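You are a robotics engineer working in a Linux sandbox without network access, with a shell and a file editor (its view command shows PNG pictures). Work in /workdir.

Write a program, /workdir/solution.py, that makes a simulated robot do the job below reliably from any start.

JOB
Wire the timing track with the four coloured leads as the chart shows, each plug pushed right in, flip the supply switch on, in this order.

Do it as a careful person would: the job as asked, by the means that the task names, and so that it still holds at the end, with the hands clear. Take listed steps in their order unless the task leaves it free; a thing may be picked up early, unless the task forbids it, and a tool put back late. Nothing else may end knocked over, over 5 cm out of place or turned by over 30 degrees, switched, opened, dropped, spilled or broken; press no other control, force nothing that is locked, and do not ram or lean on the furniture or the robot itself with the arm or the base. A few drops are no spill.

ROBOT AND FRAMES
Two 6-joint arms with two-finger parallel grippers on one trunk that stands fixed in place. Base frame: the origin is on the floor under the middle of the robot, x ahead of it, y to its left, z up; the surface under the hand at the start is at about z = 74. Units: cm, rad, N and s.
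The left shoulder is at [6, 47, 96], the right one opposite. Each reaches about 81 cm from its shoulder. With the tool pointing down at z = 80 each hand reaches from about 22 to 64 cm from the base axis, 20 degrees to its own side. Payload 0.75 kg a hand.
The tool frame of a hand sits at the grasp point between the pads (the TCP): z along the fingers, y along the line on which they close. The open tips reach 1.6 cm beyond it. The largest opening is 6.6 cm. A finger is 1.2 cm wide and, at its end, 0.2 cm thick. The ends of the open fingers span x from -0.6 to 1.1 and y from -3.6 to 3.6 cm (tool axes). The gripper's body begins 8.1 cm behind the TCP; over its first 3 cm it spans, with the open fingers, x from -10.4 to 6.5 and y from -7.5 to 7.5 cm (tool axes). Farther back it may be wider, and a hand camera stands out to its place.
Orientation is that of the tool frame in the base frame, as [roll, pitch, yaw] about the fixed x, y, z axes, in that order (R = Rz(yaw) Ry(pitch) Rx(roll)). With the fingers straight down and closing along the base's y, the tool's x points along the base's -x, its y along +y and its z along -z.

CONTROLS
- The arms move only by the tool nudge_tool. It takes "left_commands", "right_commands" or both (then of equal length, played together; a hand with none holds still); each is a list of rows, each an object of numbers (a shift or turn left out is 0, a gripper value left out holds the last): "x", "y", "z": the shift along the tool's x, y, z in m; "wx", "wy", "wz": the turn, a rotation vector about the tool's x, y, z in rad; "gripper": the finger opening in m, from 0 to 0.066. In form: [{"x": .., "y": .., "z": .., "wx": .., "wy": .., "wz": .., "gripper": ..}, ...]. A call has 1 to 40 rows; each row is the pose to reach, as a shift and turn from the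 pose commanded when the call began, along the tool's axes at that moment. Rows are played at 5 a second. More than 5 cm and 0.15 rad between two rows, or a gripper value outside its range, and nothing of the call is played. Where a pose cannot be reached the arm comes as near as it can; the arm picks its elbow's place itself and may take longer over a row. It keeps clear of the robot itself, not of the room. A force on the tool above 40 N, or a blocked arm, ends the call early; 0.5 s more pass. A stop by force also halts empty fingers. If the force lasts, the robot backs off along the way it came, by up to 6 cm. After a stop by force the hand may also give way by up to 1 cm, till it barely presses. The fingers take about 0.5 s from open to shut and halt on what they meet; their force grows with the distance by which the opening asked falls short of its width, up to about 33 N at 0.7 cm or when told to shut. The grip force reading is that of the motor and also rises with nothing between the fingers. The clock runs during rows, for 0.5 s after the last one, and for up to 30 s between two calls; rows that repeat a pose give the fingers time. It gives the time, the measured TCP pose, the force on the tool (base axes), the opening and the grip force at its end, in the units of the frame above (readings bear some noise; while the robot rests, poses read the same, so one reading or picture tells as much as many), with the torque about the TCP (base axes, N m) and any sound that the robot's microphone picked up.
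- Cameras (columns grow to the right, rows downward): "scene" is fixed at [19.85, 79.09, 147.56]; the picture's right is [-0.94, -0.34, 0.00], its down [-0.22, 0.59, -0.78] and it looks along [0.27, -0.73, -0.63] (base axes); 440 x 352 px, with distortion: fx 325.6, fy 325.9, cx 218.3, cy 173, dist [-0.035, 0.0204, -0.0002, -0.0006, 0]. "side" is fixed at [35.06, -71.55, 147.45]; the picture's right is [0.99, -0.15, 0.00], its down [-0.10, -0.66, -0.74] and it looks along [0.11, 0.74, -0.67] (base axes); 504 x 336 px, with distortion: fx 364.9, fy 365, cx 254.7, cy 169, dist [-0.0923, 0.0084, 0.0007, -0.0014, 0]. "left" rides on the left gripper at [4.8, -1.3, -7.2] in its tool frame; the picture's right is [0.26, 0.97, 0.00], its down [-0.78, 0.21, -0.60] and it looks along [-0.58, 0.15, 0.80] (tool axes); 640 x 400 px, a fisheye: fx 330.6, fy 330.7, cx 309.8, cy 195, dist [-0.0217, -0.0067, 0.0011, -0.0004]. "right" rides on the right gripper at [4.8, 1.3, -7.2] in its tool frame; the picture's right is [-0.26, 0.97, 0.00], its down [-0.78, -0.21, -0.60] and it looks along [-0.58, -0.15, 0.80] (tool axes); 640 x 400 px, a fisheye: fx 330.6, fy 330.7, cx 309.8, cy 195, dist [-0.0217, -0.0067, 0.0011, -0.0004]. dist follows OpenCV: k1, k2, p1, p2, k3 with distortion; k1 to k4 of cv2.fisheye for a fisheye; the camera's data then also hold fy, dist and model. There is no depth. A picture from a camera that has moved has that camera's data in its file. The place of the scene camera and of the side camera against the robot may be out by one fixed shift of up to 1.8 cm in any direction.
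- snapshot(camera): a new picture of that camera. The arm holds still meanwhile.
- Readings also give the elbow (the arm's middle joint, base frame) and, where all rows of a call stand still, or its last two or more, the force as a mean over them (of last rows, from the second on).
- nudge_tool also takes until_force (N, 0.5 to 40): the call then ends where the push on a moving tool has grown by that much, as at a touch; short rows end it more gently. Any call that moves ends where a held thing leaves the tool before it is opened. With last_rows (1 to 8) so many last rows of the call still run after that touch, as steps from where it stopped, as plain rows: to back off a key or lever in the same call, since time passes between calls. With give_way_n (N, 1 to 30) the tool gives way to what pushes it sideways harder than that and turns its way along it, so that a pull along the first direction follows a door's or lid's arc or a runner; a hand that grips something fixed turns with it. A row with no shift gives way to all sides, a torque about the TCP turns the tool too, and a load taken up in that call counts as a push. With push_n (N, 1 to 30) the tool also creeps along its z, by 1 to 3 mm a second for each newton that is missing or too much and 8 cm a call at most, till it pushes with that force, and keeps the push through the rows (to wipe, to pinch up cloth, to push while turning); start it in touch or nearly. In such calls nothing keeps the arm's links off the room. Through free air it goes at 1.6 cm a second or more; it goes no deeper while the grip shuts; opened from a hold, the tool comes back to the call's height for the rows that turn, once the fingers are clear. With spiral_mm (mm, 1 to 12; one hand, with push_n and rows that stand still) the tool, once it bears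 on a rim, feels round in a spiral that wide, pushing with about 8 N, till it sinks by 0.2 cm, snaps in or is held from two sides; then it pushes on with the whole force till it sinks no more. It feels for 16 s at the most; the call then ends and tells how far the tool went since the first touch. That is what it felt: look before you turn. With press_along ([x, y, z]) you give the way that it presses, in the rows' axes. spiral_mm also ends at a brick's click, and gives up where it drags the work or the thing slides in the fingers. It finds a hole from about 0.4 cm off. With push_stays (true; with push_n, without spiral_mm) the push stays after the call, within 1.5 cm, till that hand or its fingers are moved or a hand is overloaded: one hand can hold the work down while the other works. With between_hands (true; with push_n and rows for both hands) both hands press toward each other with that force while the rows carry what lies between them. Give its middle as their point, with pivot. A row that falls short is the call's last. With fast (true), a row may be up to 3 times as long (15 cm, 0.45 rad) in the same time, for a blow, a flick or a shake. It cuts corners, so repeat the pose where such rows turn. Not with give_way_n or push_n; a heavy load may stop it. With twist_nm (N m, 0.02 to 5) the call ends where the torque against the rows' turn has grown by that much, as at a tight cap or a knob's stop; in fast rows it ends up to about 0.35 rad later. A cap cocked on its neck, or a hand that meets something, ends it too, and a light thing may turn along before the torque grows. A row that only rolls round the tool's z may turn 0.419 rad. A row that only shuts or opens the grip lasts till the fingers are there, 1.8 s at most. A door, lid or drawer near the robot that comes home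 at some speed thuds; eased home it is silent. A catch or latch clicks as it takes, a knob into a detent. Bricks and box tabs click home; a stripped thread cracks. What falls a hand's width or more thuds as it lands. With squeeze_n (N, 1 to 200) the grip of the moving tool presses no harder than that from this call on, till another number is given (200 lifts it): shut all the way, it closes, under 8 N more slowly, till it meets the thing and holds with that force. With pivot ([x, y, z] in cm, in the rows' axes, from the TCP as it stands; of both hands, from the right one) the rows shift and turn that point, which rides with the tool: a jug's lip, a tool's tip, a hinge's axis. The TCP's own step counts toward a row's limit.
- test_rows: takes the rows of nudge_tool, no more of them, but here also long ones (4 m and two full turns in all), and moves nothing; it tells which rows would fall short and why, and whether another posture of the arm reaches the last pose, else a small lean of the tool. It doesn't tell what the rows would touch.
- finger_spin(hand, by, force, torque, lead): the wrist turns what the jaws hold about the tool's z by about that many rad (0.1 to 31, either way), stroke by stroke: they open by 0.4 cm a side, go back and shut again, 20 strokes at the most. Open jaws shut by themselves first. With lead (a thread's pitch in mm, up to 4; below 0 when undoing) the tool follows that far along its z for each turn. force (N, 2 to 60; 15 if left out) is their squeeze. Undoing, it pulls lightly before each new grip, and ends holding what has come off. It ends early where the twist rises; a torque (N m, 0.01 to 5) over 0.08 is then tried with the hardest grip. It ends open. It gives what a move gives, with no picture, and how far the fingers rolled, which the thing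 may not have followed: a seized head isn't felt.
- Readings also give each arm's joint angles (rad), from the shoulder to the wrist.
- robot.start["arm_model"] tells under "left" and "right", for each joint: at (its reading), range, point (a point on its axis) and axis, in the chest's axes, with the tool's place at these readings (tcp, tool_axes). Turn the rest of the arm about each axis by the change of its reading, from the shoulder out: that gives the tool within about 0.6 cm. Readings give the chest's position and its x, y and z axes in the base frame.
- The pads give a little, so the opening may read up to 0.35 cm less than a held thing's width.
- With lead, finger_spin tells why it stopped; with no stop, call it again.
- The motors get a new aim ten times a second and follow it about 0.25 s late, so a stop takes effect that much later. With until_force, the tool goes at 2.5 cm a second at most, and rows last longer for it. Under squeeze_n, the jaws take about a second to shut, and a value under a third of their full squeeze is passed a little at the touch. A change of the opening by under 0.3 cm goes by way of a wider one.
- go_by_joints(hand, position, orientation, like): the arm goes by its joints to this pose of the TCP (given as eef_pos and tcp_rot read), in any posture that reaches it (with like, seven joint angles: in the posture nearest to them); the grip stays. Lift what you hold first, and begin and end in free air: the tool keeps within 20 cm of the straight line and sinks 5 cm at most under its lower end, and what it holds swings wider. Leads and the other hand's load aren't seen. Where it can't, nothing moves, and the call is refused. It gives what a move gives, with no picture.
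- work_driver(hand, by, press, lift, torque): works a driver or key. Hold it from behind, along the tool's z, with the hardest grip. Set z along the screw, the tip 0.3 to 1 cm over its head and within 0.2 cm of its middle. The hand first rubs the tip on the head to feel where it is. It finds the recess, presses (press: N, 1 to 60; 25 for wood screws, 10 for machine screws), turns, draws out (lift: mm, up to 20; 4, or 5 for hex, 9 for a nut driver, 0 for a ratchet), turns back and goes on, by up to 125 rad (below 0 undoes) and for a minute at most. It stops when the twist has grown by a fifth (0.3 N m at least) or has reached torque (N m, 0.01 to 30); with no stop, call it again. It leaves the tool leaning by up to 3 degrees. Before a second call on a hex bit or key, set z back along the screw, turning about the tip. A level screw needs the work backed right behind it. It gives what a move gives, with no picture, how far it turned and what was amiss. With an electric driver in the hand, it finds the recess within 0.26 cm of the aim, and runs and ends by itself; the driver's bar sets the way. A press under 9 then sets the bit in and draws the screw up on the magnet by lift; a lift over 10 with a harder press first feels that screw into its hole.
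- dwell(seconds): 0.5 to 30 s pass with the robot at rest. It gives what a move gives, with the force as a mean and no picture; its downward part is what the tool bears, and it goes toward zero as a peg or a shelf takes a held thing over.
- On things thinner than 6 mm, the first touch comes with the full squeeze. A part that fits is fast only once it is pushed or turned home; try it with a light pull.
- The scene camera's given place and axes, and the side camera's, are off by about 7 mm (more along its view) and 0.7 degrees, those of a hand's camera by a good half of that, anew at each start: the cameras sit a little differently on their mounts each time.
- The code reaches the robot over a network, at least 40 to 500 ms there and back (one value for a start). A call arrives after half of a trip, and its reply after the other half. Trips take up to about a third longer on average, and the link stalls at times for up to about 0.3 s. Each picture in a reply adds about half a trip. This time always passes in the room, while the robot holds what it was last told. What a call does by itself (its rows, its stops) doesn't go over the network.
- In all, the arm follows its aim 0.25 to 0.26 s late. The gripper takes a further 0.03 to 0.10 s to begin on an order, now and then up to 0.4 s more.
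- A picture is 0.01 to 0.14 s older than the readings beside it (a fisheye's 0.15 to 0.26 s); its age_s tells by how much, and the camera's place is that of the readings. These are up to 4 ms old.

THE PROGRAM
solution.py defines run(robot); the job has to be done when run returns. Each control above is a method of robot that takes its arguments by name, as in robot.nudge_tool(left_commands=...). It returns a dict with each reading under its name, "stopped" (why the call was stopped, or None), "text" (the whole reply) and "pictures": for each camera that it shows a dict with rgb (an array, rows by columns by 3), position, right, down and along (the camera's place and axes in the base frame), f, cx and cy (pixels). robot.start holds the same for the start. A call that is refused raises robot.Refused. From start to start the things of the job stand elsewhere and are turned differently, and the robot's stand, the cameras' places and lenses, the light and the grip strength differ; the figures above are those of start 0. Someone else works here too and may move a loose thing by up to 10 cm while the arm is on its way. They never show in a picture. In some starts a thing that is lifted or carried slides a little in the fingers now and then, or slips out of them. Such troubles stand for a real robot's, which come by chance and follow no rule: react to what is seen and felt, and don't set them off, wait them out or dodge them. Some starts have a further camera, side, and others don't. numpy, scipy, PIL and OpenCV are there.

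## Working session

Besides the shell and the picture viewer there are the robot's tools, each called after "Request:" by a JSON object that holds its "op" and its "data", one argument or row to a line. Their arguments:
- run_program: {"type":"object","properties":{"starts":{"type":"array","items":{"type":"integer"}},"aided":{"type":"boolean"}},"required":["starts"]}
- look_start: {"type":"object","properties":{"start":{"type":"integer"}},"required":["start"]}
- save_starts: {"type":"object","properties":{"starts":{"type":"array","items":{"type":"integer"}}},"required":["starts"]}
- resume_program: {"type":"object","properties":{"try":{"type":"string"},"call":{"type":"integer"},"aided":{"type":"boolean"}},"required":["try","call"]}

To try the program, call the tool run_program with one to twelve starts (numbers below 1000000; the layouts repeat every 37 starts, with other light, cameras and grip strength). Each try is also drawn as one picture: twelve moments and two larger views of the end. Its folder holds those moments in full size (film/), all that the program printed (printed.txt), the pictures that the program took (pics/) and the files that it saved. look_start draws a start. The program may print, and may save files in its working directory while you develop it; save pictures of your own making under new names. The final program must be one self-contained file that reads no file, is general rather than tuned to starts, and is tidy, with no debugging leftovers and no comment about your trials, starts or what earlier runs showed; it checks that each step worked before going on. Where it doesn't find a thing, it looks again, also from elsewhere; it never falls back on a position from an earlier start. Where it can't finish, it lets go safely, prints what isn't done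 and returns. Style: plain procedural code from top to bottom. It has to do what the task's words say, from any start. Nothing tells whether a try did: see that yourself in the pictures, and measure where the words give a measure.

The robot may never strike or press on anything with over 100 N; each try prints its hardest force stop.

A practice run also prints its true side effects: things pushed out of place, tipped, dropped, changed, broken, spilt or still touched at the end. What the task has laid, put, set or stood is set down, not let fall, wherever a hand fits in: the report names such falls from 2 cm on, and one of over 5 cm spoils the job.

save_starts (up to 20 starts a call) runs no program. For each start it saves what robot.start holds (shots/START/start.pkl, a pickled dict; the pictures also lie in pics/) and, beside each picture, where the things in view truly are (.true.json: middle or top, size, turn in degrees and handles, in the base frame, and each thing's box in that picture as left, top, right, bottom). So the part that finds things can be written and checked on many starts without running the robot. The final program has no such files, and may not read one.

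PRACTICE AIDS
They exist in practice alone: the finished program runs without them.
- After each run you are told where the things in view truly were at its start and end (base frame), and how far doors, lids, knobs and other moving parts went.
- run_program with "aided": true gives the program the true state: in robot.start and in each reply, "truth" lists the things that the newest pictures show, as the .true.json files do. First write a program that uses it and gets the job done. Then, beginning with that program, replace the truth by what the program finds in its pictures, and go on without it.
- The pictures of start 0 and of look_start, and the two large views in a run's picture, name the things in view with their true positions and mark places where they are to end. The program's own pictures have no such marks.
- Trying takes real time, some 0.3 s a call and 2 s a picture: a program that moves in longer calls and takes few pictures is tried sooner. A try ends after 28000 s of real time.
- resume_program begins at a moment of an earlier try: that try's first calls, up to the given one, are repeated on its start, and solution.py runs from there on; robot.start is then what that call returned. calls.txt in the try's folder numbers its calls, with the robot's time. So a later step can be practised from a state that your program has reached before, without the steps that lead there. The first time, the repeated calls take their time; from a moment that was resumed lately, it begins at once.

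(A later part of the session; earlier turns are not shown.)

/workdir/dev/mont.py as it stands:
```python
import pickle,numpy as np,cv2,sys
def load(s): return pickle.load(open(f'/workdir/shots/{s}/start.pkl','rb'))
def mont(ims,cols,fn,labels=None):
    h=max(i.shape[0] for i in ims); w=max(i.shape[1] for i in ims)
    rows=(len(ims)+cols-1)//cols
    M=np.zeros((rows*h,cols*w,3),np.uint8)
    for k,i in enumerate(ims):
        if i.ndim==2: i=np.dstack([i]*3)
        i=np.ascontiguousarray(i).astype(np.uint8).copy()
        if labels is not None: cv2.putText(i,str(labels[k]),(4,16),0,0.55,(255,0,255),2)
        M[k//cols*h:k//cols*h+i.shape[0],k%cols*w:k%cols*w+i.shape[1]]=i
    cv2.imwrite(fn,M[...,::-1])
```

Request:
{"op": "run_program", "data": {
  "starts": [746,756,758,760,762,763,764,767,769,770,772,773]
}}

```text
start 746: the program ran to its end; ended at 638 s after 420 calls; force stops 0; side effects: none; picture: runs/044_start746/film.png
truly, at the start (base frame, cm): yellow lead middle [30.7, -14.8, 74.2]; yellow plug middle [27.0, 10.2, 74.6], turned 8.0 degrees; yellow plug middle [34.4, -39.8, 74.6], turned 8.0 degrees; black lead middle [34.6, 5.1, 74.2]; black plug middle [33.7, 30.1, 74.6], turned 2.0 degrees; black plug middle [35.5, -19.9, 74.6], turned 2.0 degrees; red lead middle [40.2, -3.6, 74.2]; red plug middle [44.9, 21.2, 74.6], turned -11.0 degrees; red plug middle [35.5, -28.5, 74.6], turned -11.0 degrees; green lead middle [47.2, -13.8, 74.2]; green plug middle [46.4, 11.4, 74.6], turned -2.0 degrees; green plug middle [49.7, -38.9, 74.6], turned 7.0 degrees; supply switch middle [54.1, -23.0, 81.5], turned to -12.0 degrees (shut -12.0, open 12.0)
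truly, at the end (base frame, cm): yellow lead middle [36.9, 6.7, 75.8]; yellow plug middle [50.2, 16.5, 78.0], turned -90.0 degrees; yellow plug middle [48.8, -4.4, 78.0], turned 90.0 degrees; black lead middle [35.9, -17.2, 75.8]; black plug middle [48.5, -9.2, 78.0], turned -89.0 degrees; black plug middle [48.5, -23.0, 78.0], turned 87.0 degrees; red lead middle [41.1, -18.9, 75.7]; red plug middle [48.7, 0.4, 78.0], turned -83.0 degrees; red plug middle [50.3, -37.5, 78.0], turned 90.0 degrees; green lead middle [37.3, 16.0, 75.7]; green plug middle [50.2, 28.0, 78.0], turned -89.0 degrees; green plug middle [48.7, 5.2, 78.0], turned -92.0 degrees; supply switch middle [54.0, -23.0, 81.5], turned to 12.0 degrees (shut -12.0, open 12.0); playmat middle [53.5, -53.3, 76.0], its own corners [[46.8, -44.4, 74.5], [45.2, -61.7, 74.5], [57.9, -59.3, 74.5], [58.9, -44.4, 74.5]], 27% lying open; mat tray middle [53.5, -53.5, 75.7], turned -90.0 degrees
truly, parts that move: supply switch turns from -12 (shut) to 12 (open) degrees: -12 at the start, -12 to 12 on the way, 12 at the end

start 756: the program ran to its end; ended at 597 s after 389 calls; force stops 0; side effects: none; picture: runs/044_start756/film.png
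truly, at the start (base frame, cm): yellow lead middle [25.1, 6.4, 74.2]; yellow plug middle [24.2, 31.6, 74.6], turned 2.0 degrees; yellow plug middle [26.1, -18.8, 74.6], turned 2.0 degrees; black lead middle [31.1, 15.1, 74.2]; black plug middle [35.4, 39.7, 74.6], turned -10.0 degrees; black plug middle [26.9, -9.6, 74.6], turned -10.0 degrees; red lead middle [38.1, -3.0, 74.2]; red plug middle [36.3, 22.2, 74.6], turned 4.0 degrees; red plug middle [39.9, -28.1, 74.6], turned 4.0 degrees; green lead middle [44.8, 14.2, 74.2]; green plug middle [47.5, 39.3, 74.6], turned -6.0 degrees; green plug middle [42.1, -10.9, 74.6], turned -6.0 degrees; supply switch middle [54.1, -13.0, 81.5], turned to -12.0 degrees (shut -12.0, open 12.0)
truly, at the end (base frame, cm): yellow lead middle [37.0, 16.8, 75.9]; yellow plug middle [50.2, 26.5, 78.0], turned -90.0 degrees; yellow plug middle [48.7, 5.6, 78.0], turned 88.0 degrees; black lead middle [35.8, -6.9, 75.8]; black plug middle [48.5, 0.8, 78.0], turned -93.0 degrees; black plug middle [48.5, -13.0, 78.0], turned 91.0 degrees; red lead middle [41.2, -9.0, 75.8]; red plug middle [48.7, 10.4, 78.0], turned -91.0 degrees; red plug middle [50.2, -27.5, 78.0], turned 90.0 degrees; green lead middle [37.2, 26.2, 75.7]; green plug middle [50.1, 38.0, 78.0], turned -89.0 degrees; green plug middle [48.7, 15.2, 78.0], turned 90.0 degrees; supply switch middle [53.9, -13.0, 81.5], turned to 12.0 degrees (shut -12.0, open 12.0); playmat middle [53.5, -43.3, 76.0], its own corners [[46.8, -34.4, 74.5], [45.1, -51.7, 74.5], [57.9, -49.3, 74.5], [58.8, -34.4, 74.5]], 27% lying open; mat tray middle [53.5, -43.5, 75.7], turned -90.0 degrees
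truly, parts that move: supply switch turns from -12 (shut) to 12 (open) degrees: -12 at the start, -12 to 12 on the way, 12 at the end

start 758: the program ran to its end; ended at 582 s after 377 calls; force stops 0; side effects: none; picture: runs/044_start758/film.png
truly, at the start (base frame, cm): yellow lead middle [25.9, -7.6, 74.2]; yellow plug middle [25.0, 17.7, 74.6], turned 2.0 degrees; yellow plug middle [26.8, -32.8, 74.6], turned 2.0 degrees; black lead middle [34.9, 12.7, 74.2]; black plug middle [33.5, 37.7, 74.6], turned 3.0 degrees; black plug middle [36.3, -12.2, 74.6], turned 3.0 degrees; red lead middle [41.7, -2.3, 74.2]; red plug middle [42.7, 22.9, 74.6], turned -4.0 degrees; red plug middle [40.9, -27.4, 74.6], turned -2.0 degrees; green lead middle [46.6, 12.2, 74.2]; green plug middle [46.2, 37.3, 74.6], turned -5.0 degrees; green plug middle [45.9, -12.8, 74.6], turned -9.0 degrees; supply switch middle [54.1, -13.0, 81.5], turned to -12.0 degrees (shut -12.0, open 12.0)
truly, at the end (base frame, cm): yellow lead middle [37.0, 16.9, 75.8]; yellow plug middle [50.2, 26.5, 78.0], turned -90.0 degrees; yellow plug middle [48.7, 5.6, 78.0], turned 88.0 degrees; black lead middle [35.7, -5.5, 76.0]; black plug middle [48.5, 0.8, 78.1], turned -94.0 degrees; black plug middle [48.5, -13.0, 78.0], turned 89.0 degrees; red lead middle [41.1, -8.9, 75.8]; red plug middle [48.7, 10.4, 78.0], turned -90.0 degrees; red plug middle [50.2, -27.5, 78.0], turned 90.0 degrees; green lead middle [37.5, 25.0, 75.6]; green plug middle [50.2, 38.0, 78.0], turned -89.0 degrees; green plug middle [48.7, 15.2, 78.0], turned 91.0 degrees; supply switch middle [53.9, -13.0, 81.5], turned to 12.0 degrees (shut -12.0, open 12.0); playmat middle [53.5,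 -43.3, 76.0], its own corners [[46.8, -34.4, 74.5], [45.1, -51.7, 74.5], [57.9, -49.3, 74.5], [58.8, -34.4, 74.5]], 27% lying open; mat tray middle [53.5, -43.5, 75.7], turned -90.0 degrees
truly, parts that move: supply switch turns from -12 (shut) to 12 (open) degrees: -12 at the start, -12 to 12 on the way, 12 at the end

start 760: the program ran to its end; ended at 815 s after 504 calls; force stops 0; side effects: none; picture: runs/044_start760/film.png
truly, at the start (base frame, cm): yellow lead middle [27.2, -1.1, 74.2]; yellow plug middle [23.9, 24.0, 74.6], turned 7.0 degrees; yellow plug middle [30.4, -26.1, 74.6], turned 7.0 degrees; black lead middle [41.1, -1.5, 74.3]; black plug middle [43.5, 23.3, 74.7], turned -10.0 degrees; black plug middle [38.2, -26.4, 74.6], turned -7.0 degrees; red lead middle [44.9, 9.6, 74.2]; red plug middle [43.5, 34.5, 74.6], turned 2.0 degrees; red plug middle [45.3, -15.4, 74.6], turned -2.0 degrees; green lead middle [42.8, 15.3, 74.8]; green plug middle [49.0, 39.3, 74.6], turned -19.0 degrees; green plug middle [39.3, -9.4, 74.6], turned -10.0 degrees; supply switch middle [54.1, -13.0, 81.5], turned to -12.0 degrees (shut -12.0, open 12.0)
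truly, at the end (base frame, cm): yellow lead middle [36.9, 16.9, 75.8]; yellow plug middle [50.2, 26.5, 78.0], turned -90.0 degrees; yellow plug middle [48.7, 5.6, 78.0], turned 91.0 degrees; black lead middle [35.7, -5.3, 75.8]; black plug middle [48.5, 0.9, 78.0], turned -93.0 degrees; black plug middle [48.5, -13.1, 77.9], turned 97.0 degrees; red lead middle [41.2, -9.0, 75.7]; red plug middle [48.7, 10.4, 78.0], turned -89.0 degrees; red plug middle [50.2, -27.5, 78.0], turned 90.0 degrees; green lead middle [37.3, 26.3, 75.6]; green plug middle [50.2, 38.0, 78.0], turned -87.0 degrees; green plug middle [48.7, 15.2, 78.0], turned 92.0 degrees; supply switch middle [53.9, -13.0, 81.5], turned to 12.0 degrees (shut -12.0, open 12.0); playmat middle [53.5, -43.3, 76.0], its own corners [[46.8, -34.4, 74.5], [45.1, -51.7, 74.5], [57.9, -49.3, 74.5], [58.8, -34.4, 74.5]], 27% lying open; mat tray middle [53.5, -43.5, 75.7], turned -90.0 degrees
truly, parts that move: supply switch turns from -12 (shut) to 12 (open) degrees: -12 at the start, -12 to 12 on the way, 12 at the end

start 762: the program ran to its end; ended at 950 s after 602 calls; force stops 0; side effects: none; picture: runs/044_start762/film.png
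truly, at the start (base frame, cm): yellow lead middle [22.4, -1.9, 74.3]; yellow plug middle [21.9, 23.3, 74.6], turned 1.0 degrees; yellow plug middle [23.2, -27.1, 74.6], turned 2.0 degrees; black lead middle [26.6, -9.7, 74.2]; black plug middle [32.0, 14.8, 74.6], turned -12.0 degrees; black plug middle [21.2, -34.1, 74.6], turned -12.0 degrees; red lead middle [34.5, 3.7, 74.3]; red plug middle [35.9, 28.9, 74.6], turned -3.0 degrees; red plug middle [33.2, -21.5, 74.6], turned -3.0 degrees; green lead middle [35.1, -8.3, 74.2]; green plug middle [39.8, 16.5, 74.6], turned -11.0 degrees; green plug middle [30.4, -33.1, 74.6], turned -11.0 degrees; supply switch middle [54.1, -18.0, 81.5], turned to -12.0 degrees (shut -12.0, open 12.0)
truly, at the end (base frame, cm): yellow lead middle [36.9, 10.7, 76.0]; yellow plug middle [50.2, 21.5, 78.0], turned 90.0 degrees; yellow plug middle [48.7, 0.6, 78.0], turned -91.0 degrees; black lead middle [38.7, -8.3, 75.8]; black plug middle [48.5, -4.2, 78.0], turned 93.0 degrees; black plug middle [48.5, -18.0, 78.1], turned 83.0 degrees; red lead middle [41.9, -14.5, 75.4]; red plug middle [48.7, 5.4, 78.0], turned 86.0 degrees; red plug middle [50.2, -32.5, 78.0], turned 90.0 degrees; green lead middle [37.1, 21.4, 75.7]; green plug middle [50.2, 33.0, 78.0], turned -89.0 degrees; green plug middle [48.7, 10.2, 78.0], turned 90.0 degrees; supply switch middle [53.9, -18.0, 81.5], turned to 12.0 degrees (shut -12.0, open 12.0); playmat middle [53.5, -48.3, 76.0], its own corners [[46.8, -39.4, 74.5], [45.1, -56.7, 74.5], [57.9, -54.3, 74.5], [58.8, -39.4, 74.5]], 27% lying open; mat tray middle [53.5, -48.5, 75.7], turned -90.0 degrees
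truly, parts that move: supply switch turns from -12 (shut) to 12 (open) degrees: -12 at the start, -12 to 12 on the way, 12 at the end

start 763: the program ran to its end; ended at 743 s after 452 calls; force stops 0; side effects: none; picture: runs/044_start763/film.png
truly, at the start (base frame, cm): yellow lead middle [27.0, -18.1, 74.4]; yellow plug middle [24.7, 6.5, 74.6], turned 7.0 degrees; yellow plug middle [30.5, -42.7, 74.6], turned 9.0 degrees; black lead middle [26.2, -5.5, 74.3]; black plug middle [27.0, 19.3, 74.6], turned 1.0 degrees; black plug middle [26.3, -30.2, 74.6], turned 11.0 degrees; red lead middle [46.3, -2.8, 74.2]; red plug middle [48.5, 22.4, 74.6], turned -5.0 degrees; red plug middle [44.0, -27.9, 74.6], turned -5.0 degrees; green lead middle [40.4, -11.7, 74.2]; green plug middle [37.2, 13.3, 74.6], turned 7.0 degrees; green plug middle [43.6, -36.8, 74.6], turned 7.0 degrees; supply switch middle [54.1, -23.0, 81.5], turned to -12.0 degrees (shut -12.0, open 12.0)
truly, at the end (base frame, cm): yellow lead middle [37.0, 6.0, 75.9]; yellow plug middle [50.2, 16.5, 78.0], turned -89.0 degrees; yellow plug middle [48.7, -4.4, 78.0], turned 90.0 degrees; black lead middle [35.7, -16.6, 76.1]; black plug middle [48.5, -9.2, 78.0], turned 89.0 degrees; black plug middle [48.5, -23.0, 78.0], turned -92.0 degrees; red lead middle [41.1, -19.0, 75.7]; red plug middle [48.7, 0.4, 78.0], turned -82.0 degrees; red plug middle [50.1, -37.5, 78.0], turned 90.0 degrees; green lead middle [38.1, 18.0, 75.6]; green plug middle [50.2, 28.0, 78.0], turned -89.0 degrees; green plug middle [48.7, 5.2, 78.0], turned 90.0 degrees; supply switch middle [53.9, -23.0, 81.5], turned to 12.0 degrees (shut -12.0, open 12.0); playmat middle [53.5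, -53.3, 76.0], its own corners [[46.8, -44.4, 74.5], [45.1, -61.7, 74.5], [57.9, -59.3, 74.5], [58.8, -44.4, 74.5]], 27% lying open; mat tray middle [53.5, -53.5, 75.7], turned -90.0 degrees
truly, parts that move: supply switch turns from -12 (shut) to 12 (open) degrees: -12 at the start, -12 to 12 on the way, 12 at the end

start 764: the program ran to its end; ended at 779 s after 517 calls; force stops 0; side effects: none; picture: runs/044_start764/film.png
truly, at the start (base frame, cm): yellow lead middle [33.0, -4.6, 74.2]; yellow plug middle [31.3, 20.6, 74.6], turned 4.0 degrees; yellow plug middle [34.7, -29.8, 74.6], turned 4.0 degrees; black lead middle [38.6, 12.9, 74.2]; black plug middle [36.2, 37.8, 74.6], turned 5.0 degrees; black plug middle [41.0, -12.0, 74.6], turned 5.0 degrees; red lead middle [47.9, -2.9, 74.3]; red plug middle [48.3, 22.3, 74.6], turned -2.0 degrees; red plug middle [47.9, -28.0, 74.6], turned 0.0 degrees; green lead middle [50.2, 6.8, 74.2]; green plug middle [55.3, 31.5, 74.6], turned -11.0 degrees; green plug middle [45.2, -17.9, 74.6], turned -11.0 degrees; supply switch middle [59.1, -13.0, 81.5], turned to -12.0 degrees (shut -12.0, open 12.0)
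truly, at the end (base frame, cm): yellow lead middle [41.9, 16.7, 75.8]; yellow plug middle [55.2, 26.5, 78.0], turned -90.0 degrees; yellow plug middle [53.7, 5.6, 78.0], turned 89.0 degrees; black lead middle [40.6, -6.3, 75.9]; black plug middle [53.5, 0.7, 78.1], turned 106.0 degrees; black plug middle [53.5, -13.0, 78.0], turned 90.0 degrees; red lead middle [46.1, -8.7, 75.7]; red plug middle [53.7, 10.4, 78.0], turned -91.0 degrees; red plug middle [55.2, -27.5, 78.0], turned 91.0 degrees; green lead middle [42.2, 26.5, 75.8]; green plug middle [55.2, 38.0, 78.0], turned -89.0 degrees; green plug middle [53.7, 15.2, 78.0], turned 90.0 degrees; supply switch middle [58.9, -13.0, 81.5], turned to 12.0 degrees (shut -12.0, open 12.0); playmat middle [58.5, -43.3, 76.0], its own corners [[51.8, -34.4, 74.5], [50.1, -51.7, 74.5], [62.9, -49.3, 74.5], [63.8, -34.4, 74.5]], 27% lying open; mat tray middle [58.5, -43.5, 75.7], turned -90.0 degrees
truly, parts that move: supply switch turns from -12 (shut) to 12 (open) degrees: -12 at the start, -12 to 12 on the way, 12 at the end

start 767: the program ran to its end; ended at 742 s after 475 calls; force stops 0; side effects: none; picture: runs/044_start767/film.png
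truly, at the start (base frame, cm): yellow lead middle [23.1, 11.1, 74.2]; yellow plug middle [23.9, 36.3, 74.6], turned -2.0 degrees; yellow plug middle [22.3, -14.1, 74.6], turned -2.0 degrees; black lead middle [37.9, 13.1, 74.2]; black plug middle [32.3, 37.0, 74.6], turned 7.0 degrees; black plug middle [41.3, -10.9, 74.6], turned -3.0 degrees; red lead middle [39.5, -6.0, 74.3]; red plug middle [44.4, 18.6, 74.6], turned -29.0 degrees; red plug middle [39.8, -31.3, 74.6], turned 3.0 degrees; green lead middle [47.8, 4.2, 74.2]; green plug middle [49.9, 29.4, 74.6], turned -5.0 degrees; green plug middle [45.9, -20.9, 74.6], turned -5.0 degrees; supply switch middle [54.1, -13.0, 81.5], turned to -12.0 degrees (shut -12.0, open 12.0)
truly, at the end (base frame, cm): yellow lead middle [36.9, 16.9, 75.8]; yellow plug middle [50.2, 26.5, 78.0], turned -90.0 degrees; yellow plug middle [48.7, 5.6, 78.0], turned 91.0 degrees; black lead middle [35.7, -4.7, 75.6]; black plug middle [48.5, 0.9, 78.0], turned -92.0 degrees; black plug middle [48.5, -13.0, 78.0], turned 89.0 degrees; red lead middle [40.8, -9.0, 76.4]; red plug middle [48.7, 10.4, 78.0], turned -90.0 degrees; red plug middle [50.2, -27.5, 78.0], turned 91.0 degrees; green lead middle [37.2, 26.5, 75.7]; green plug middle [50.2, 38.0, 78.0], turned -90.0 degrees; green plug middle [48.7, 15.2, 78.0], turned 91.0 degrees; supply switch middle [53.9, -13.0, 81.5], turned to 12.0 degrees (shut -12.0, open 12.0); playmat middle [53.5, -43.3, 76.0], its own corners [[46.8, -34.4, 74.5], [45.1, -51.7, 74.5], [57.9, -49.3, 74.5], [58.8, -34.4, 74.5]], 27% lying open; mat tray middle [53.5, -43.5, 75.7], turned -90.0 degrees
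truly, parts that move: supply switch turns from -12 (shut) to 12 (open) degrees: -12 at the start, -12 to 12 on the way, 12 at the end

start 769: the program ran to its end; ended at 702 s after 460 calls; force stops 0; side effects: none; picture: runs/044_start769/film.png
truly, at the start (base frame, cm): yellow lead middle [21.2, 7.4, 74.2]; yellow plug middle [20.6, 32.6, 74.6], turned 1.0 degrees; yellow plug middle [21.9, -17.9, 74.6], turned 1.0 degrees; black lead middle [40.3, -4.1, 74.2]; black plug middle [43.9, 20.6, 74.6], turned -7.0 degrees; black plug middle [37.6, -29.0, 74.6], turned -8.0 degrees; red lead middle [45.3, 8.0, 74.2]; red plug middle [43.3, 33.1, 74.6], turned 4.0 degrees; red plug middle [47.0, -17.2, 74.6], turned 4.0 degrees; green lead middle [40.8, -0.5, 74.3]; green plug middle [38.2, 24.2, 74.6], turned 2.0 degrees; green plug middle [43.2, -25.3, 74.6], turned -2.0 degrees; supply switch middle [54.1, -13.0, 81.5], turned to -12.0 degrees (shut -12.0, open 12.0); playmat middle [53.5, -43.3, 76.0], its own corners [[46.8, -34.4, 74.5], [45.1, -51.7, 74.5], [57.9, -49.3, 74.5], [58.8, -34.4, 74.5]], 27% lying open
truly, at the end (base frame, cm): yellow lead middle [36.9, 16.9, 75.8]; yellow plug middle [50.2, 26.5, 78.0], turned -90.0 degrees; yellow plug middle [48.7, 5.6, 78.0], turned 92.0 degrees; black lead middle [36.6, -8.6, 75.9]; black plug middle [48.5, 0.8, 78.0], turned -90.0 degrees; black plug middle [48.5, -13.0, 78.0], turned 89.0 degrees; red lead middle [41.7, -9.5, 75.6]; red plug middle [48.7, 10.4, 78.0], turned -83.0 degrees; red plug middle [50.2, -27.5, 78.0], turned 90.0 degrees; green lead middle [37.4, 25.5, 75.8]; green plug middle [50.3, 38.0, 78.0], turned -90.0 degrees; green plug middle [48.7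, 15.2, 78.0], turned 89.0 degrees; supply switch middle [53.9, -13.0, 81.5], turned to 12.0 degrees (shut -12.0, open 12.0); playmat middle [53.5, -43.3, 76.0], its own corners [[46.8, -34.4, 74.5], [45.1, -51.7, 74.5], [57.9, -49.3, 74.5], [58.8, -34.4, 74.5]], 27% lying open; mat tray middle [53.5, -43.5, 75.7], turned -90.0 degrees
truly, parts that move: supply switch turns from -12 (shut) to 12 (open) degrees: -12 at the start, -12 to 12 on the way, 12 at the end

start 770: the program ran to its end; ended at 605 s after 418 calls; force stops 0; side effects: none; picture: runs/044_start770/film.png
truly, at the start (base frame, cm): yellow lead middle [23.2, 8.9, 74.2]; yellow plug middle [22.8, 34.2, 74.6], turned 1.0 degrees; yellow plug middle [23.7, -16.3, 74.6], turned 1.0 degrees; black lead middle [32.7, 12.9, 74.2]; black plug middle [34.7, 37.9, 74.6], turned -5.0 degrees; black plug middle [30.7, -12.0, 74.6], turned -5.0 degrees; red lead middle [39.1, -4.8, 74.2]; red plug middle [34.3, 19.7, 74.6], turned 4.0 degrees; red plug middle [44.8, -29.3, 74.6], turned 8.0 degrees; green lead middle [38.6, -5.1, 74.3]; green plug middle [38.3, 20.1, 74.6], turned 3.0 degrees; green plug middle [39.3, -30.4, 74.6], turned 1.0 degrees; supply switch middle [54.1, -13.0, 81.5], turned to -12.0 degrees (shut -12.0, open 12.0)
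truly, at the end (base frame, cm): yellow lead middle [36.9, 16.8, 75.8]; yellow plug middle [50.2, 26.5, 78.0], turned -91.0 degrees; yellow plug middle [48.7, 5.7, 78.0], turned 90.0 degrees; black lead middle [35.9, -7.1, 75.8]; black plug middle [48.5, 0.9, 78.1], turned -94.0 degrees; black plug middle [48.5, -13.0, 78.0], turned 88.0 degrees; red lead middle [41.2, -8.9, 75.7]; red plug middle [48.7, 10.4, 78.0], turned -90.0 degrees; red plug middle [50.2, -27.5, 78.0], turned 90.0 degrees; green lead middle [37.2, 26.8, 75.7]; green plug middle [50.2, 38.0, 78.0], turned -89.0 degrees; green plug middle [48.7, 15.2, 78.0], turned 90.0 degrees; supply switch middle [54.0, -13.0, 81.5], turned to 12.0 degrees (shut -12.0, open 12.0); playmat middle [53.5, -43.3, 76.0], its own corners [[46.8, -34.4, 74.5], [45.2, -51.7, 74.5], [57.9, -49.3, 74.5], [58.9, -34.4, 74.5]], 27% lying open; mat tray middle [53.5, -43.5, 75.7], turned -90.0 degrees
truly, parts that move: supply switch turns from -12 (shut) to 12 (open) degrees: -12 at the start, -12 to 12 on the way, 12 at the end

start 772: the program ran to its end; ended at 593 s after 397 calls; force stops 0; side effects: none; picture: runs/044_start772/film.png
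truly, at the start (base frame, cm): yellow lead middle [22.5, -6.1, 74.2]; yellow plug middle [22.7, 19.2, 74.6], turned -1.0 degrees; yellow plug middle [22.2, -31.3, 74.6], turned -1.0 degrees; black lead middle [32.7, 12.3, 74.2]; black plug middle [30.8, 37.2, 74.6], turned 6.0 degrees; black plug middle [30.6, -12.4, 74.6], turned -15.0 degrees; red lead middle [35.8, -6.3, 74.2]; red plug middle [34.3, 18.9, 74.6], turned 3.0 degrees; red plug middle [36.9, -31.6, 74.6], turned 3.0 degrees; green lead middle [43.7, 6.2, 74.2]; green plug middle [39.6, 31.1, 74.6], turned 9.0 degrees; green plug middle [47.7, -18.7, 74.6], turned 9.0 degrees; supply switch middle [54.1, -13.0, 81.5], turned to -12.0 degrees (shut -12.0, open 12.0)
truly, at the end (base frame, cm): yellow lead middle [37.0, 17.1, 75.8]; yellow plug middle [50.2, 26.5, 78.0], turned -89.0 degrees; yellow plug middle [48.7, 5.6, 78.0], turned 89.0 degrees; black lead middle [35.6, -6.1, 75.9]; black plug middle [48.5, 0.8, 78.0], turned -90.0 degrees; black plug middle [48.5, -13.0, 78.0], turned 88.0 degrees; red lead middle [41.2, -9.0, 75.8]; red plug middle [48.7, 10.4, 78.0], turned -90.0 degrees; red plug middle [50.2, -27.5, 78.0], turned 90.0 degrees; green lead middle [37.1, 26.6, 75.7]; green plug middle [50.1, 38.0, 78.0], turned -90.0 degrees; green plug middle [48.7, 15.2, 78.0], turned 90.0 degrees; supply switch middle [53.9, -13.0, 81.5], turned to 12.0 degrees (shut -12.0, open 12.0); playmat middle [53.5, -43.3, 76.0], its own corners [[46.8, -34.4, 74.5], [45.1, -51.7, 74.5], [57.9, -49.3, 74.5], [58.8, -34.4, 74.5]], 27% lying open; mat tray middle [53.5, -43.5, 75.7], turned -90.0 degrees
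truly, parts that move: supply switch turns from -12 (shut) to 12 (open) degrees: -12 at the start, -12 to 12 on the way, 12 at the end

start 773: the program ran to its end; ended at 826 s after 557 calls; force stops 0; side effects: none; picture: runs/044_start773/film.png
truly, at the start (base frame, cm): yellow lead middle [21.7, 7.9, 74.2]; yellow plug middle [22.0, 33.2, 74.6], turned -1.0 degrees; yellow plug middle [21.4, -17.3, 74.6], turned -1.0 degrees; black lead middle [32.8, 13.6, 74.3]; black plug middle [35.3, 38.4, 74.6], turned -8.0 degrees; black plug middle [31.4, -11.1, 74.6], turned 4.0 degrees; red lead middle [32.5, 2.2, 74.3]; red plug middle [36.3, 27.0, 74.6], turned -10.0 degrees; red plug middle [29.2, -22.7, 74.6], turned -9.0 degrees; green lead middle [42.3, -0.4, 74.2]; green plug middle [47.7, 24.3, 74.6], turned -12.0 degrees; green plug middle [36.9, -25.0, 74.6], turned -12.0 degrees; supply switch middle [54.1, -13.0, 81.5], turned to -12.0 degrees (shut -12.0, open 12.0)
truly, at the end (base frame, cm): yellow lead middle [36.9, 16.7, 76.2]; yellow plug middle [50.2, 26.5, 78.0], turned -90.0 degrees; yellow plug middle [48.7, 5.7, 78.0], turned 89.0 degrees; black lead middle [37.9, -8.1, 75.8]; black plug middle [48.5, 0.9, 78.0], turned 88.0 degrees; black plug middle [48.5, -13.0, 78.0], turned -89.0 degrees; red lead middle [41.4, -8.8, 76.6]; red plug middle [48.7, 10.4, 78.0], turned -89.0 degrees; red plug middle [50.2, -27.5, 78.0], turned -89.0 degrees; green lead middle [37.2, 26.5, 75.7]; green plug middle [50.2, 38.0, 78.0], turned -89.0 degrees; green plug middle [48.7, 15.2, 78.0], turned 92.0 degrees; supply switch middle [54.0, -13.0, 81.5], turned to 12.0 degrees (shut -12.0, open 12.0); playmat middle [53.5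, -43.3, 76.0], its own corners [[46.8, -34.4, 74.5], [45.2, -51.7, 74.5], [57.9, -49.3, 74.5], [58.9, -34.4, 74.5]], 27% lying open; mat tray middle [53.5, -43.5, 75.7], turned -90.0 degrees
truly, parts that move: supply switch turns from -12 (shut) to 12 (open) degrees: -12 at the start, -12 to 12 on the way, 12 at the end
```

```bash
cd /workdir; rm -rf dev/src_v044; cp -r src dev/src_v044; dev/ss 044 | grep -v '^ *$' | sed -E 's/END real.*//' | cut -c1-400; cat runs/044_*/printed.txt | cut -c1-200; grep -h PRESS runs/044_*/trace.txt | awk '$7<0.5' | cut -c1-90
```

```text
== 044_start746 22:START.l 53:FINISH.r 83:1.r 117:2/pull.r 138:2.r 171:DC OUT/pull.r 192:DC OUT.r 230:DC IN/pull.r 251:DC IN.r 283:SPLIT.l 315:3/pull.r 336:3/pull.l 360:3.r 420 
== 044_start756 24:START.l 59:FINISH.r 94:1.l 127:2/pull.l 154:2.l 190:DC OUT.r 225:DC IN/pull.r 248:DC IN.l 282:SPLIT.l 315:3/pull.l 338:3.l 389 
== 044_start758 24:START.l 58:FINISH.r 93:1/pull.l 116:1.l 146:2/pull.l 167:2.l 199:DC OUT.r 234:DC IN.l 266:SPLIT.l 303:3/pull.l 329:3.l 377 
== 044_start760 22:START.l 55:FINISH.r 87:1/pull.l 109:1.l 139:2/pull.r 160:2/pull.l 181:2.l 215:DC OUT/pull.r 239:DC OUT.r 270:DC IN/pull.l 292:SPLIT.l 326:DC IN/pull.l 348:DC IN/pull.l 372:DC IN.l 403:3/pull.l 427:3/pull.l 455:3.l 504 
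== 044_start762 26:START.l 
    42 RESULT START left [-0.23 0.08 0.04] [0.08 0. -0.16] [-0. 0.04 -0.22] False
 66:FINISH/pull.r 92:FINISH.r 131:1/pull.l 156:2/pull.r 179:1/pull.l 202:2.r 240:1.l 277:DC OUT/pull.r 301:DC OUT/pull.r 332:DC OUT/pull.r 360:DC OUT.r 399:DC IN/pull.l 422:SPLIT.l 458:DC IN.r 498:3/pull.l 525:3/pull.r 551:3.l 602 
== 044_start763 22:FINISH.r 53:2.r 
    70 RESULT 2 right [-0.3 0.02 -0.06] [0.52 0.03 -0.17] [1.44 0.09 -0.27] True
 85:1/pull.l 107:START.l 138:SPLIT.l 170:1/pull.r 194:1/pull.l 218:1/pull.l 240:3/pull.r 262:1.l 292:3/pull.r 313:3/pull.l 334:3.r 369:DC OUT.r 400:DC IN.l 
    419 RESULT DC IN left [-0.32 -0.12 0.] [0.4 -0.01 -0.06] [1.05 -0.15 -0.26] True
 452 
== 044_start764 22:START/lay.l 45:START.l 77:FINISH.r 108:1/pull.l 134:1/pull.l 155:1.l 185:2/pull.l 209:2/pull.l 235:2.l 270:DC OUT.r 303:DC IN/pull.l 329:SPLIT.l 362:DC IN/pull.l 385:3/pull.l 408:DC IN/pull.l 429:3.l 462:DC IN.r 517 
== 044_start767 24:START/pull.l 
    27 SETBACK the lead doesn't lie as it did
 38:FINISH.r 71:START/pull.l 93:START.l 123:1/pull.l 144:1/pull.l 166:1.l 197:2/pull.l 
    202 SETBACK the lead doesn't lie as it did
 213:2/pull.r 234:DC OUT.r 265:2/pull.r 286:2.l 317:DC IN/pull.l 338:SPLIT.l 371:DC IN/pull.r 395:DC IN.l 428:3.l 475 
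== 044_start769 24:FINISH.r 60:DC OUT.r 92:2/pull.r 117:2.r 
    134 RESULT 2 right [-0.29 -0.01 -0.13] [0.62 -0.02 -0.04] [1.5 0.17 -0.3] True
 151:DC IN/pull.r 174:DC IN.r 
    193 RESULT DC IN right [-0.43 0.06 -0.09] [0.15 0.08 -0.08] [0.13 0.09 -0.08] False
    200 RESULT DC IN right [-0.39 -0.01 0.] [0.13 0.03 -0.02] [0.12 0.05 -0.02] False
    206 RESULT DC IN right [-0.41 -0.12 -0.03] [0.09 0.04 0.01] [0.09 0.05 0.02] False
    212 RESULT DC IN right [-0.35 -0.09 -0.01] [0.03 0.03 -0.03] [0.04 0.04 -0.02] False
    218 RESULT DC IN right [-0.45 -0.15 -0.02] [0.06 0.07 -0.07] [0.02 0.07 -0.06] False
 243:1/pull.r 269:START.l 310:SPLIT.l 344:1/pull.l 368:1.l 403:3.l 460 
== 044_start770 28:FINISH.r 72:START.l 108:2/pull.l 133:2.l 169:DC OUT.r 211:1/pull.l 236:1.l 272:DC IN/pull.r 296:DC IN.l 333:SPLIT.l 371:3.l 418 
== 044_start772 26:START.l 58:FINISH.r 95:1.l 132:2/pull.l 157:2.l 192:DC OUT.r 230:DC IN/pull.l 255:DC IN.l 290:SPLIT.l 325:3/pull.l 349:3.l 397 
== 044_start773 26:START.l 59:DC OUT/pull.r 82:DC OUT.r 116:1.l 
    125 ['heard: pop']
    133 RESULT 1 left [-0.28 0. -0.06] [0.54 0.03 -0.02] [1.43 -0.13 -0.32] True
 163:FINISH.r 197:DC OUT/pull.r 223:2/pull.r 247:DC OUT/pull.r 275:DC OUT.r 308:DC IN/pull.l 332:DC IN.l 
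    345 SETBACK the plug sits badly in the fingers
 373:DC IN.l 410:2.r 449:SPLIT.l 483:3/lay.r 510:3.l 557 
```

```bash
cd /workdir; dev/tr 044_start769 183 232 'load|RESULT|gap|loc' | cut -c1-120; python3 dev/replay.py 044_start769 184-223 200,130,260,200,2.4 >/dev/null
```

```text
183 loc 2 [] [-0.04 0.04 -0.] [-0. -0. 0.1]
187 loc 10 ['DC IN', '1'] [-0. 0.04 0.01] [-0. -0.3 -0.2]
187 load [1.15 0.04 -1.88] ypr [-0.1 24.4 -8.9] 0.82 at [-4.05 13.57 5.2] ypr [0.3 4. 7.]
189 loc 11 ['DC IN', '1'] [-0.04 0. -0.01] [-0. -0.1 -0.1]
189 load [1.13 0.04 -1.88] ypr [-0.2 24.4 -13.3] 0.86 at [-2.33 13.73 3.81] ypr [0. 0.3 2.4]
193 RESULT DC IN right [-0.43 0.06 -0.09] [0.15 0.08 -0.08] [0.13 0.09 -0.08] False
196 loc 12 ['DC IN', '1'] [-0. -0.01 0.01] [-0. -0.1 -0.]
196 load [1.12 0.03 -1.84] ypr [-0.5 24.5 -16.1] 0.86 at [-2.02 13.61 4.01] ypr [-0.7 0.2 -1.2]
200 RESULT DC IN right [-0.39 -0.01 0.] [0.13 0.03 -0.02] [0.12 0.05 -0.02] False
203 loc 11 ['DC IN', '1'] [0.01 0.02 0.] [0. -0.1 -0.]
203 load [1.08 0.05 -1.78] ypr [-0.5 24.9 -16.1] 0.77 at [-2.06 13.66 4.02] ypr [0. 0.6 -1.7]
206 RESULT DC IN right [-0.41 -0.12 -0.03] [0.09 0.04 0.01] [0.09 0.05 0.02] False
209 loc 12 ['1', 'DC IN'] [0. -0. -0.] [-0. -0. 0.]
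209 load [1.04 0.04 -1.74] ypr [-0.6 25.7 -10.8] 0.84 at [-1.99 13.69 4.08] ypr [-0. 0.8 3.1]
212 RESULT DC IN right [-0.35 -0.09 -0.01] [0.03 0.03 -0.03] [0.04 0.04 -0.02] False
215 loc 11 ['1', 'DC IN'] [0.01 0.03 -0.] [0.1 -0.1 -0.]
215 load [1.03 0.05 -1.72] ypr [-0.7 25.7 -16.6] 0.76 at [-2.08 13.72 3.94] ypr [-0.2 0. -2.9]
218 RESULT DC IN right [-0.45 -0.15 -0.02] [0.06 0.07 -0.07] [0.02 0.07 -0.06] False
221 loc 11 ['1', 'DC IN'] [-0.02 -0.01 -0.01] [0. -0.1 -0.1]
221 load [1.31 -0.02 -2.06] ypr [-0.4 19.2 -7.2] 0.74 at [-1.63 13.72 3.79] ypr [-1.3 -6.3 6.]
226 RESULT DC IN right [-0.36 -0.17 0.01] [0.4 -0.03 -0.09] [1.07 0.05 -0.22] True
231 loc 22 [] [-0.04 -0.02 -0.02] [0. 0.1 0.1]
231 gap DC IN -0.05 0.82 0.96
```

View /workdir/view/a.png

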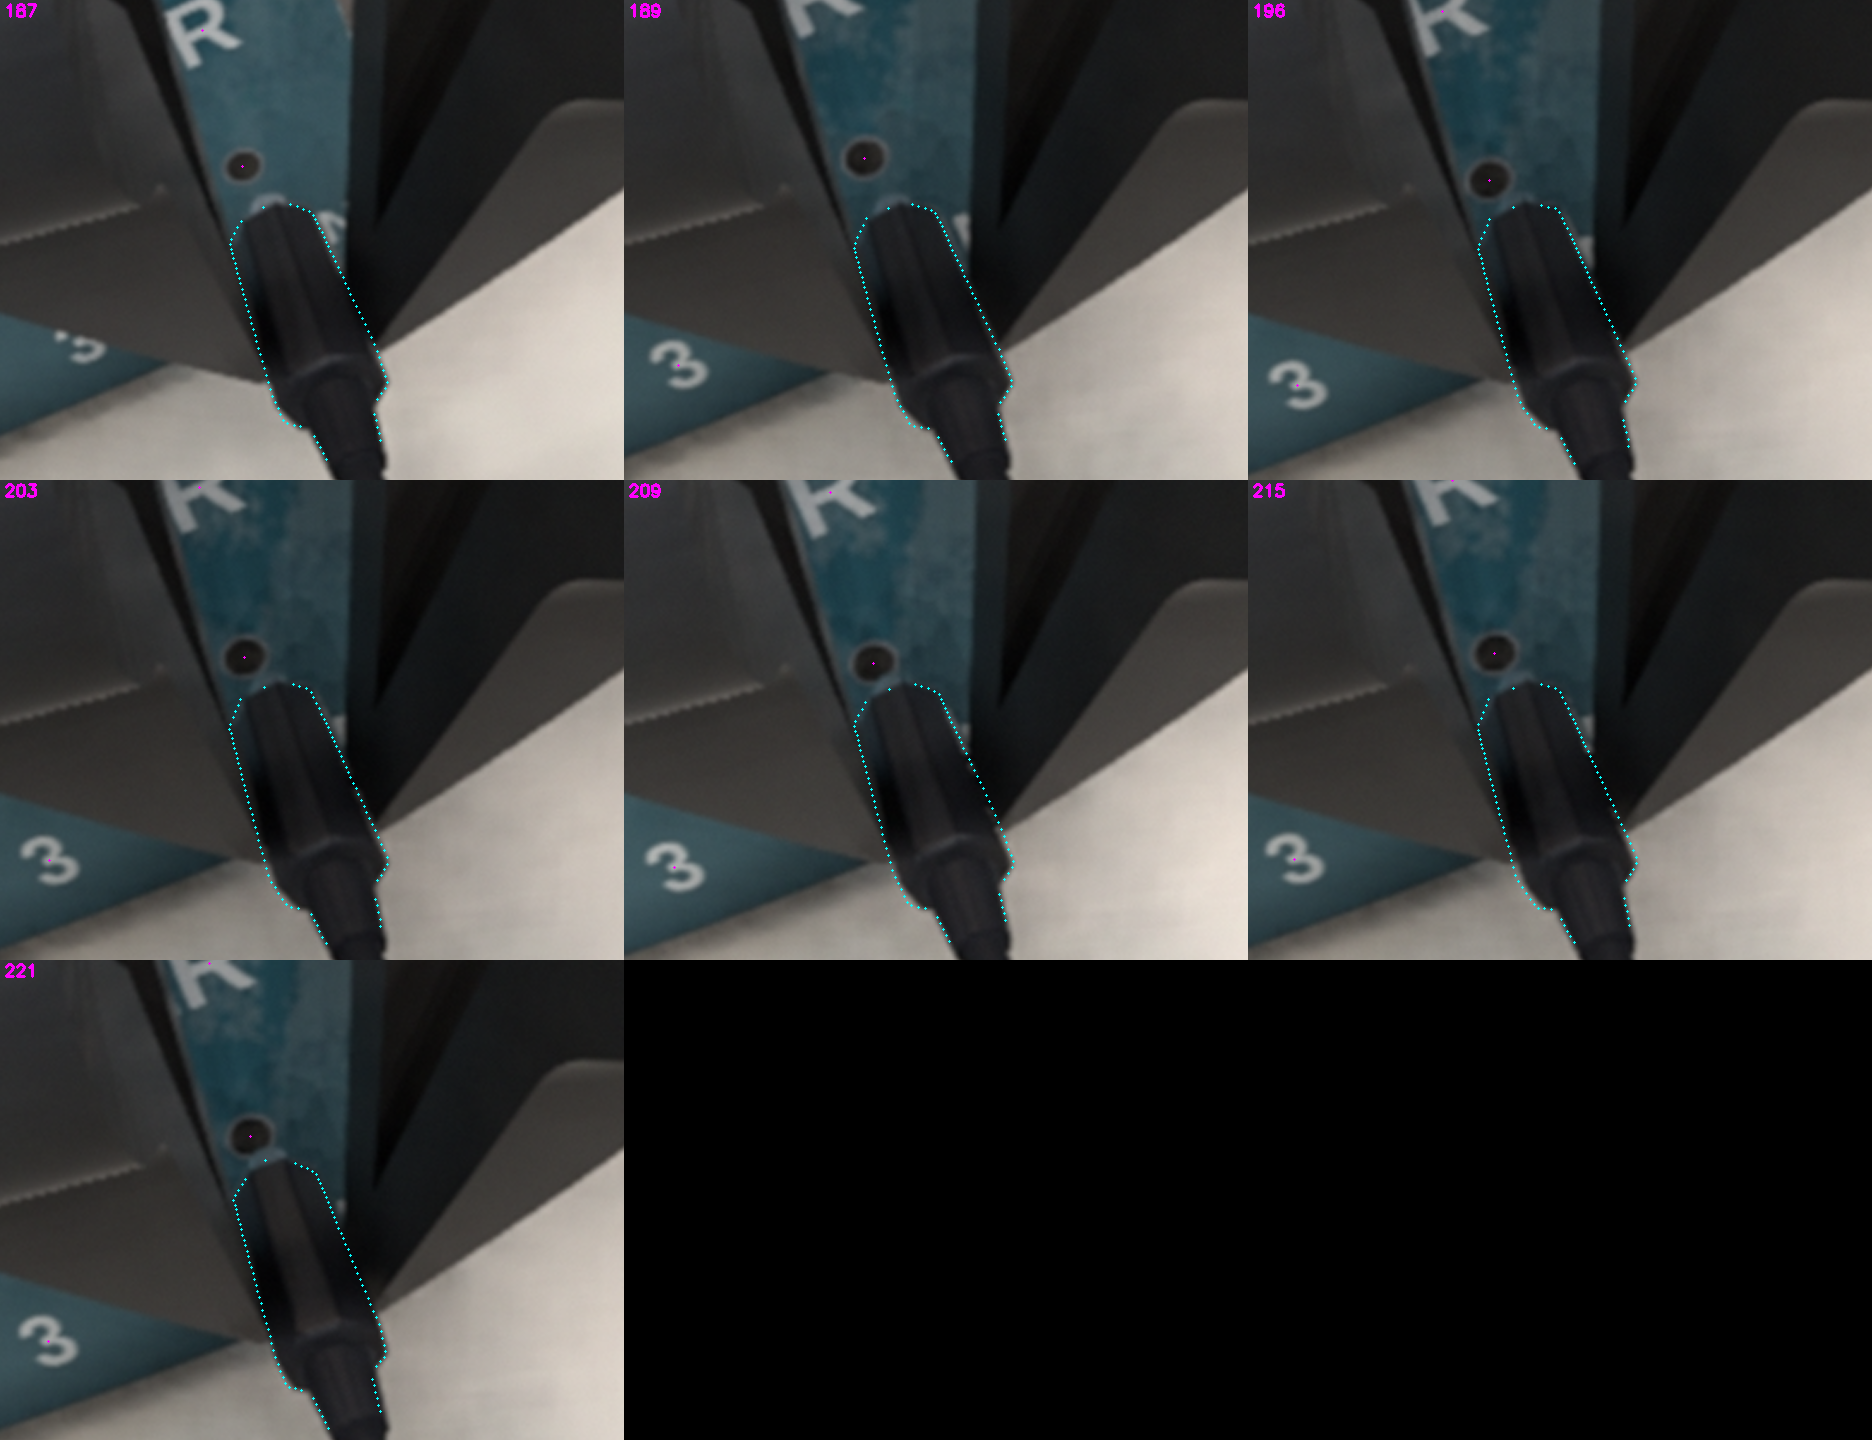

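```bash
cd /workdir; ls; wc -l src/*.py solution.py; cat dev/build.sh
```

```text
dev
pics
runs
shots
solution.py
src
start0
view
   200 src/a_model.py
   314 src/b_arm.py
   319 src/c_see.py
   153 src/d_plugs.py
   169 src/e_look.py
   341 src/f_work.py
   226 src/g_plan.py
    50 src/h_switch.py
  1813 solution.py
  3585 total
#!/bin/bash
# build.sh [extra tails]: solution.py = program + dev tail + extras ; build.sh final: the clean program
cd /workdir; cat src/*.py dev/tail.py > dev/lib.py
if [ "$1" = final ]; then cat src/*.py | grep -v '#D$' > solution.py; cp dev/lib.py dev/hist/$(date +%s).py; exit; fi
cat dev/lib.py > solution.py
for f in "$@"; do cat dev/$f >> solution.py; done
mkdir -p dev/hist; cp solution.py dev/hist/$(date +%s).py
```

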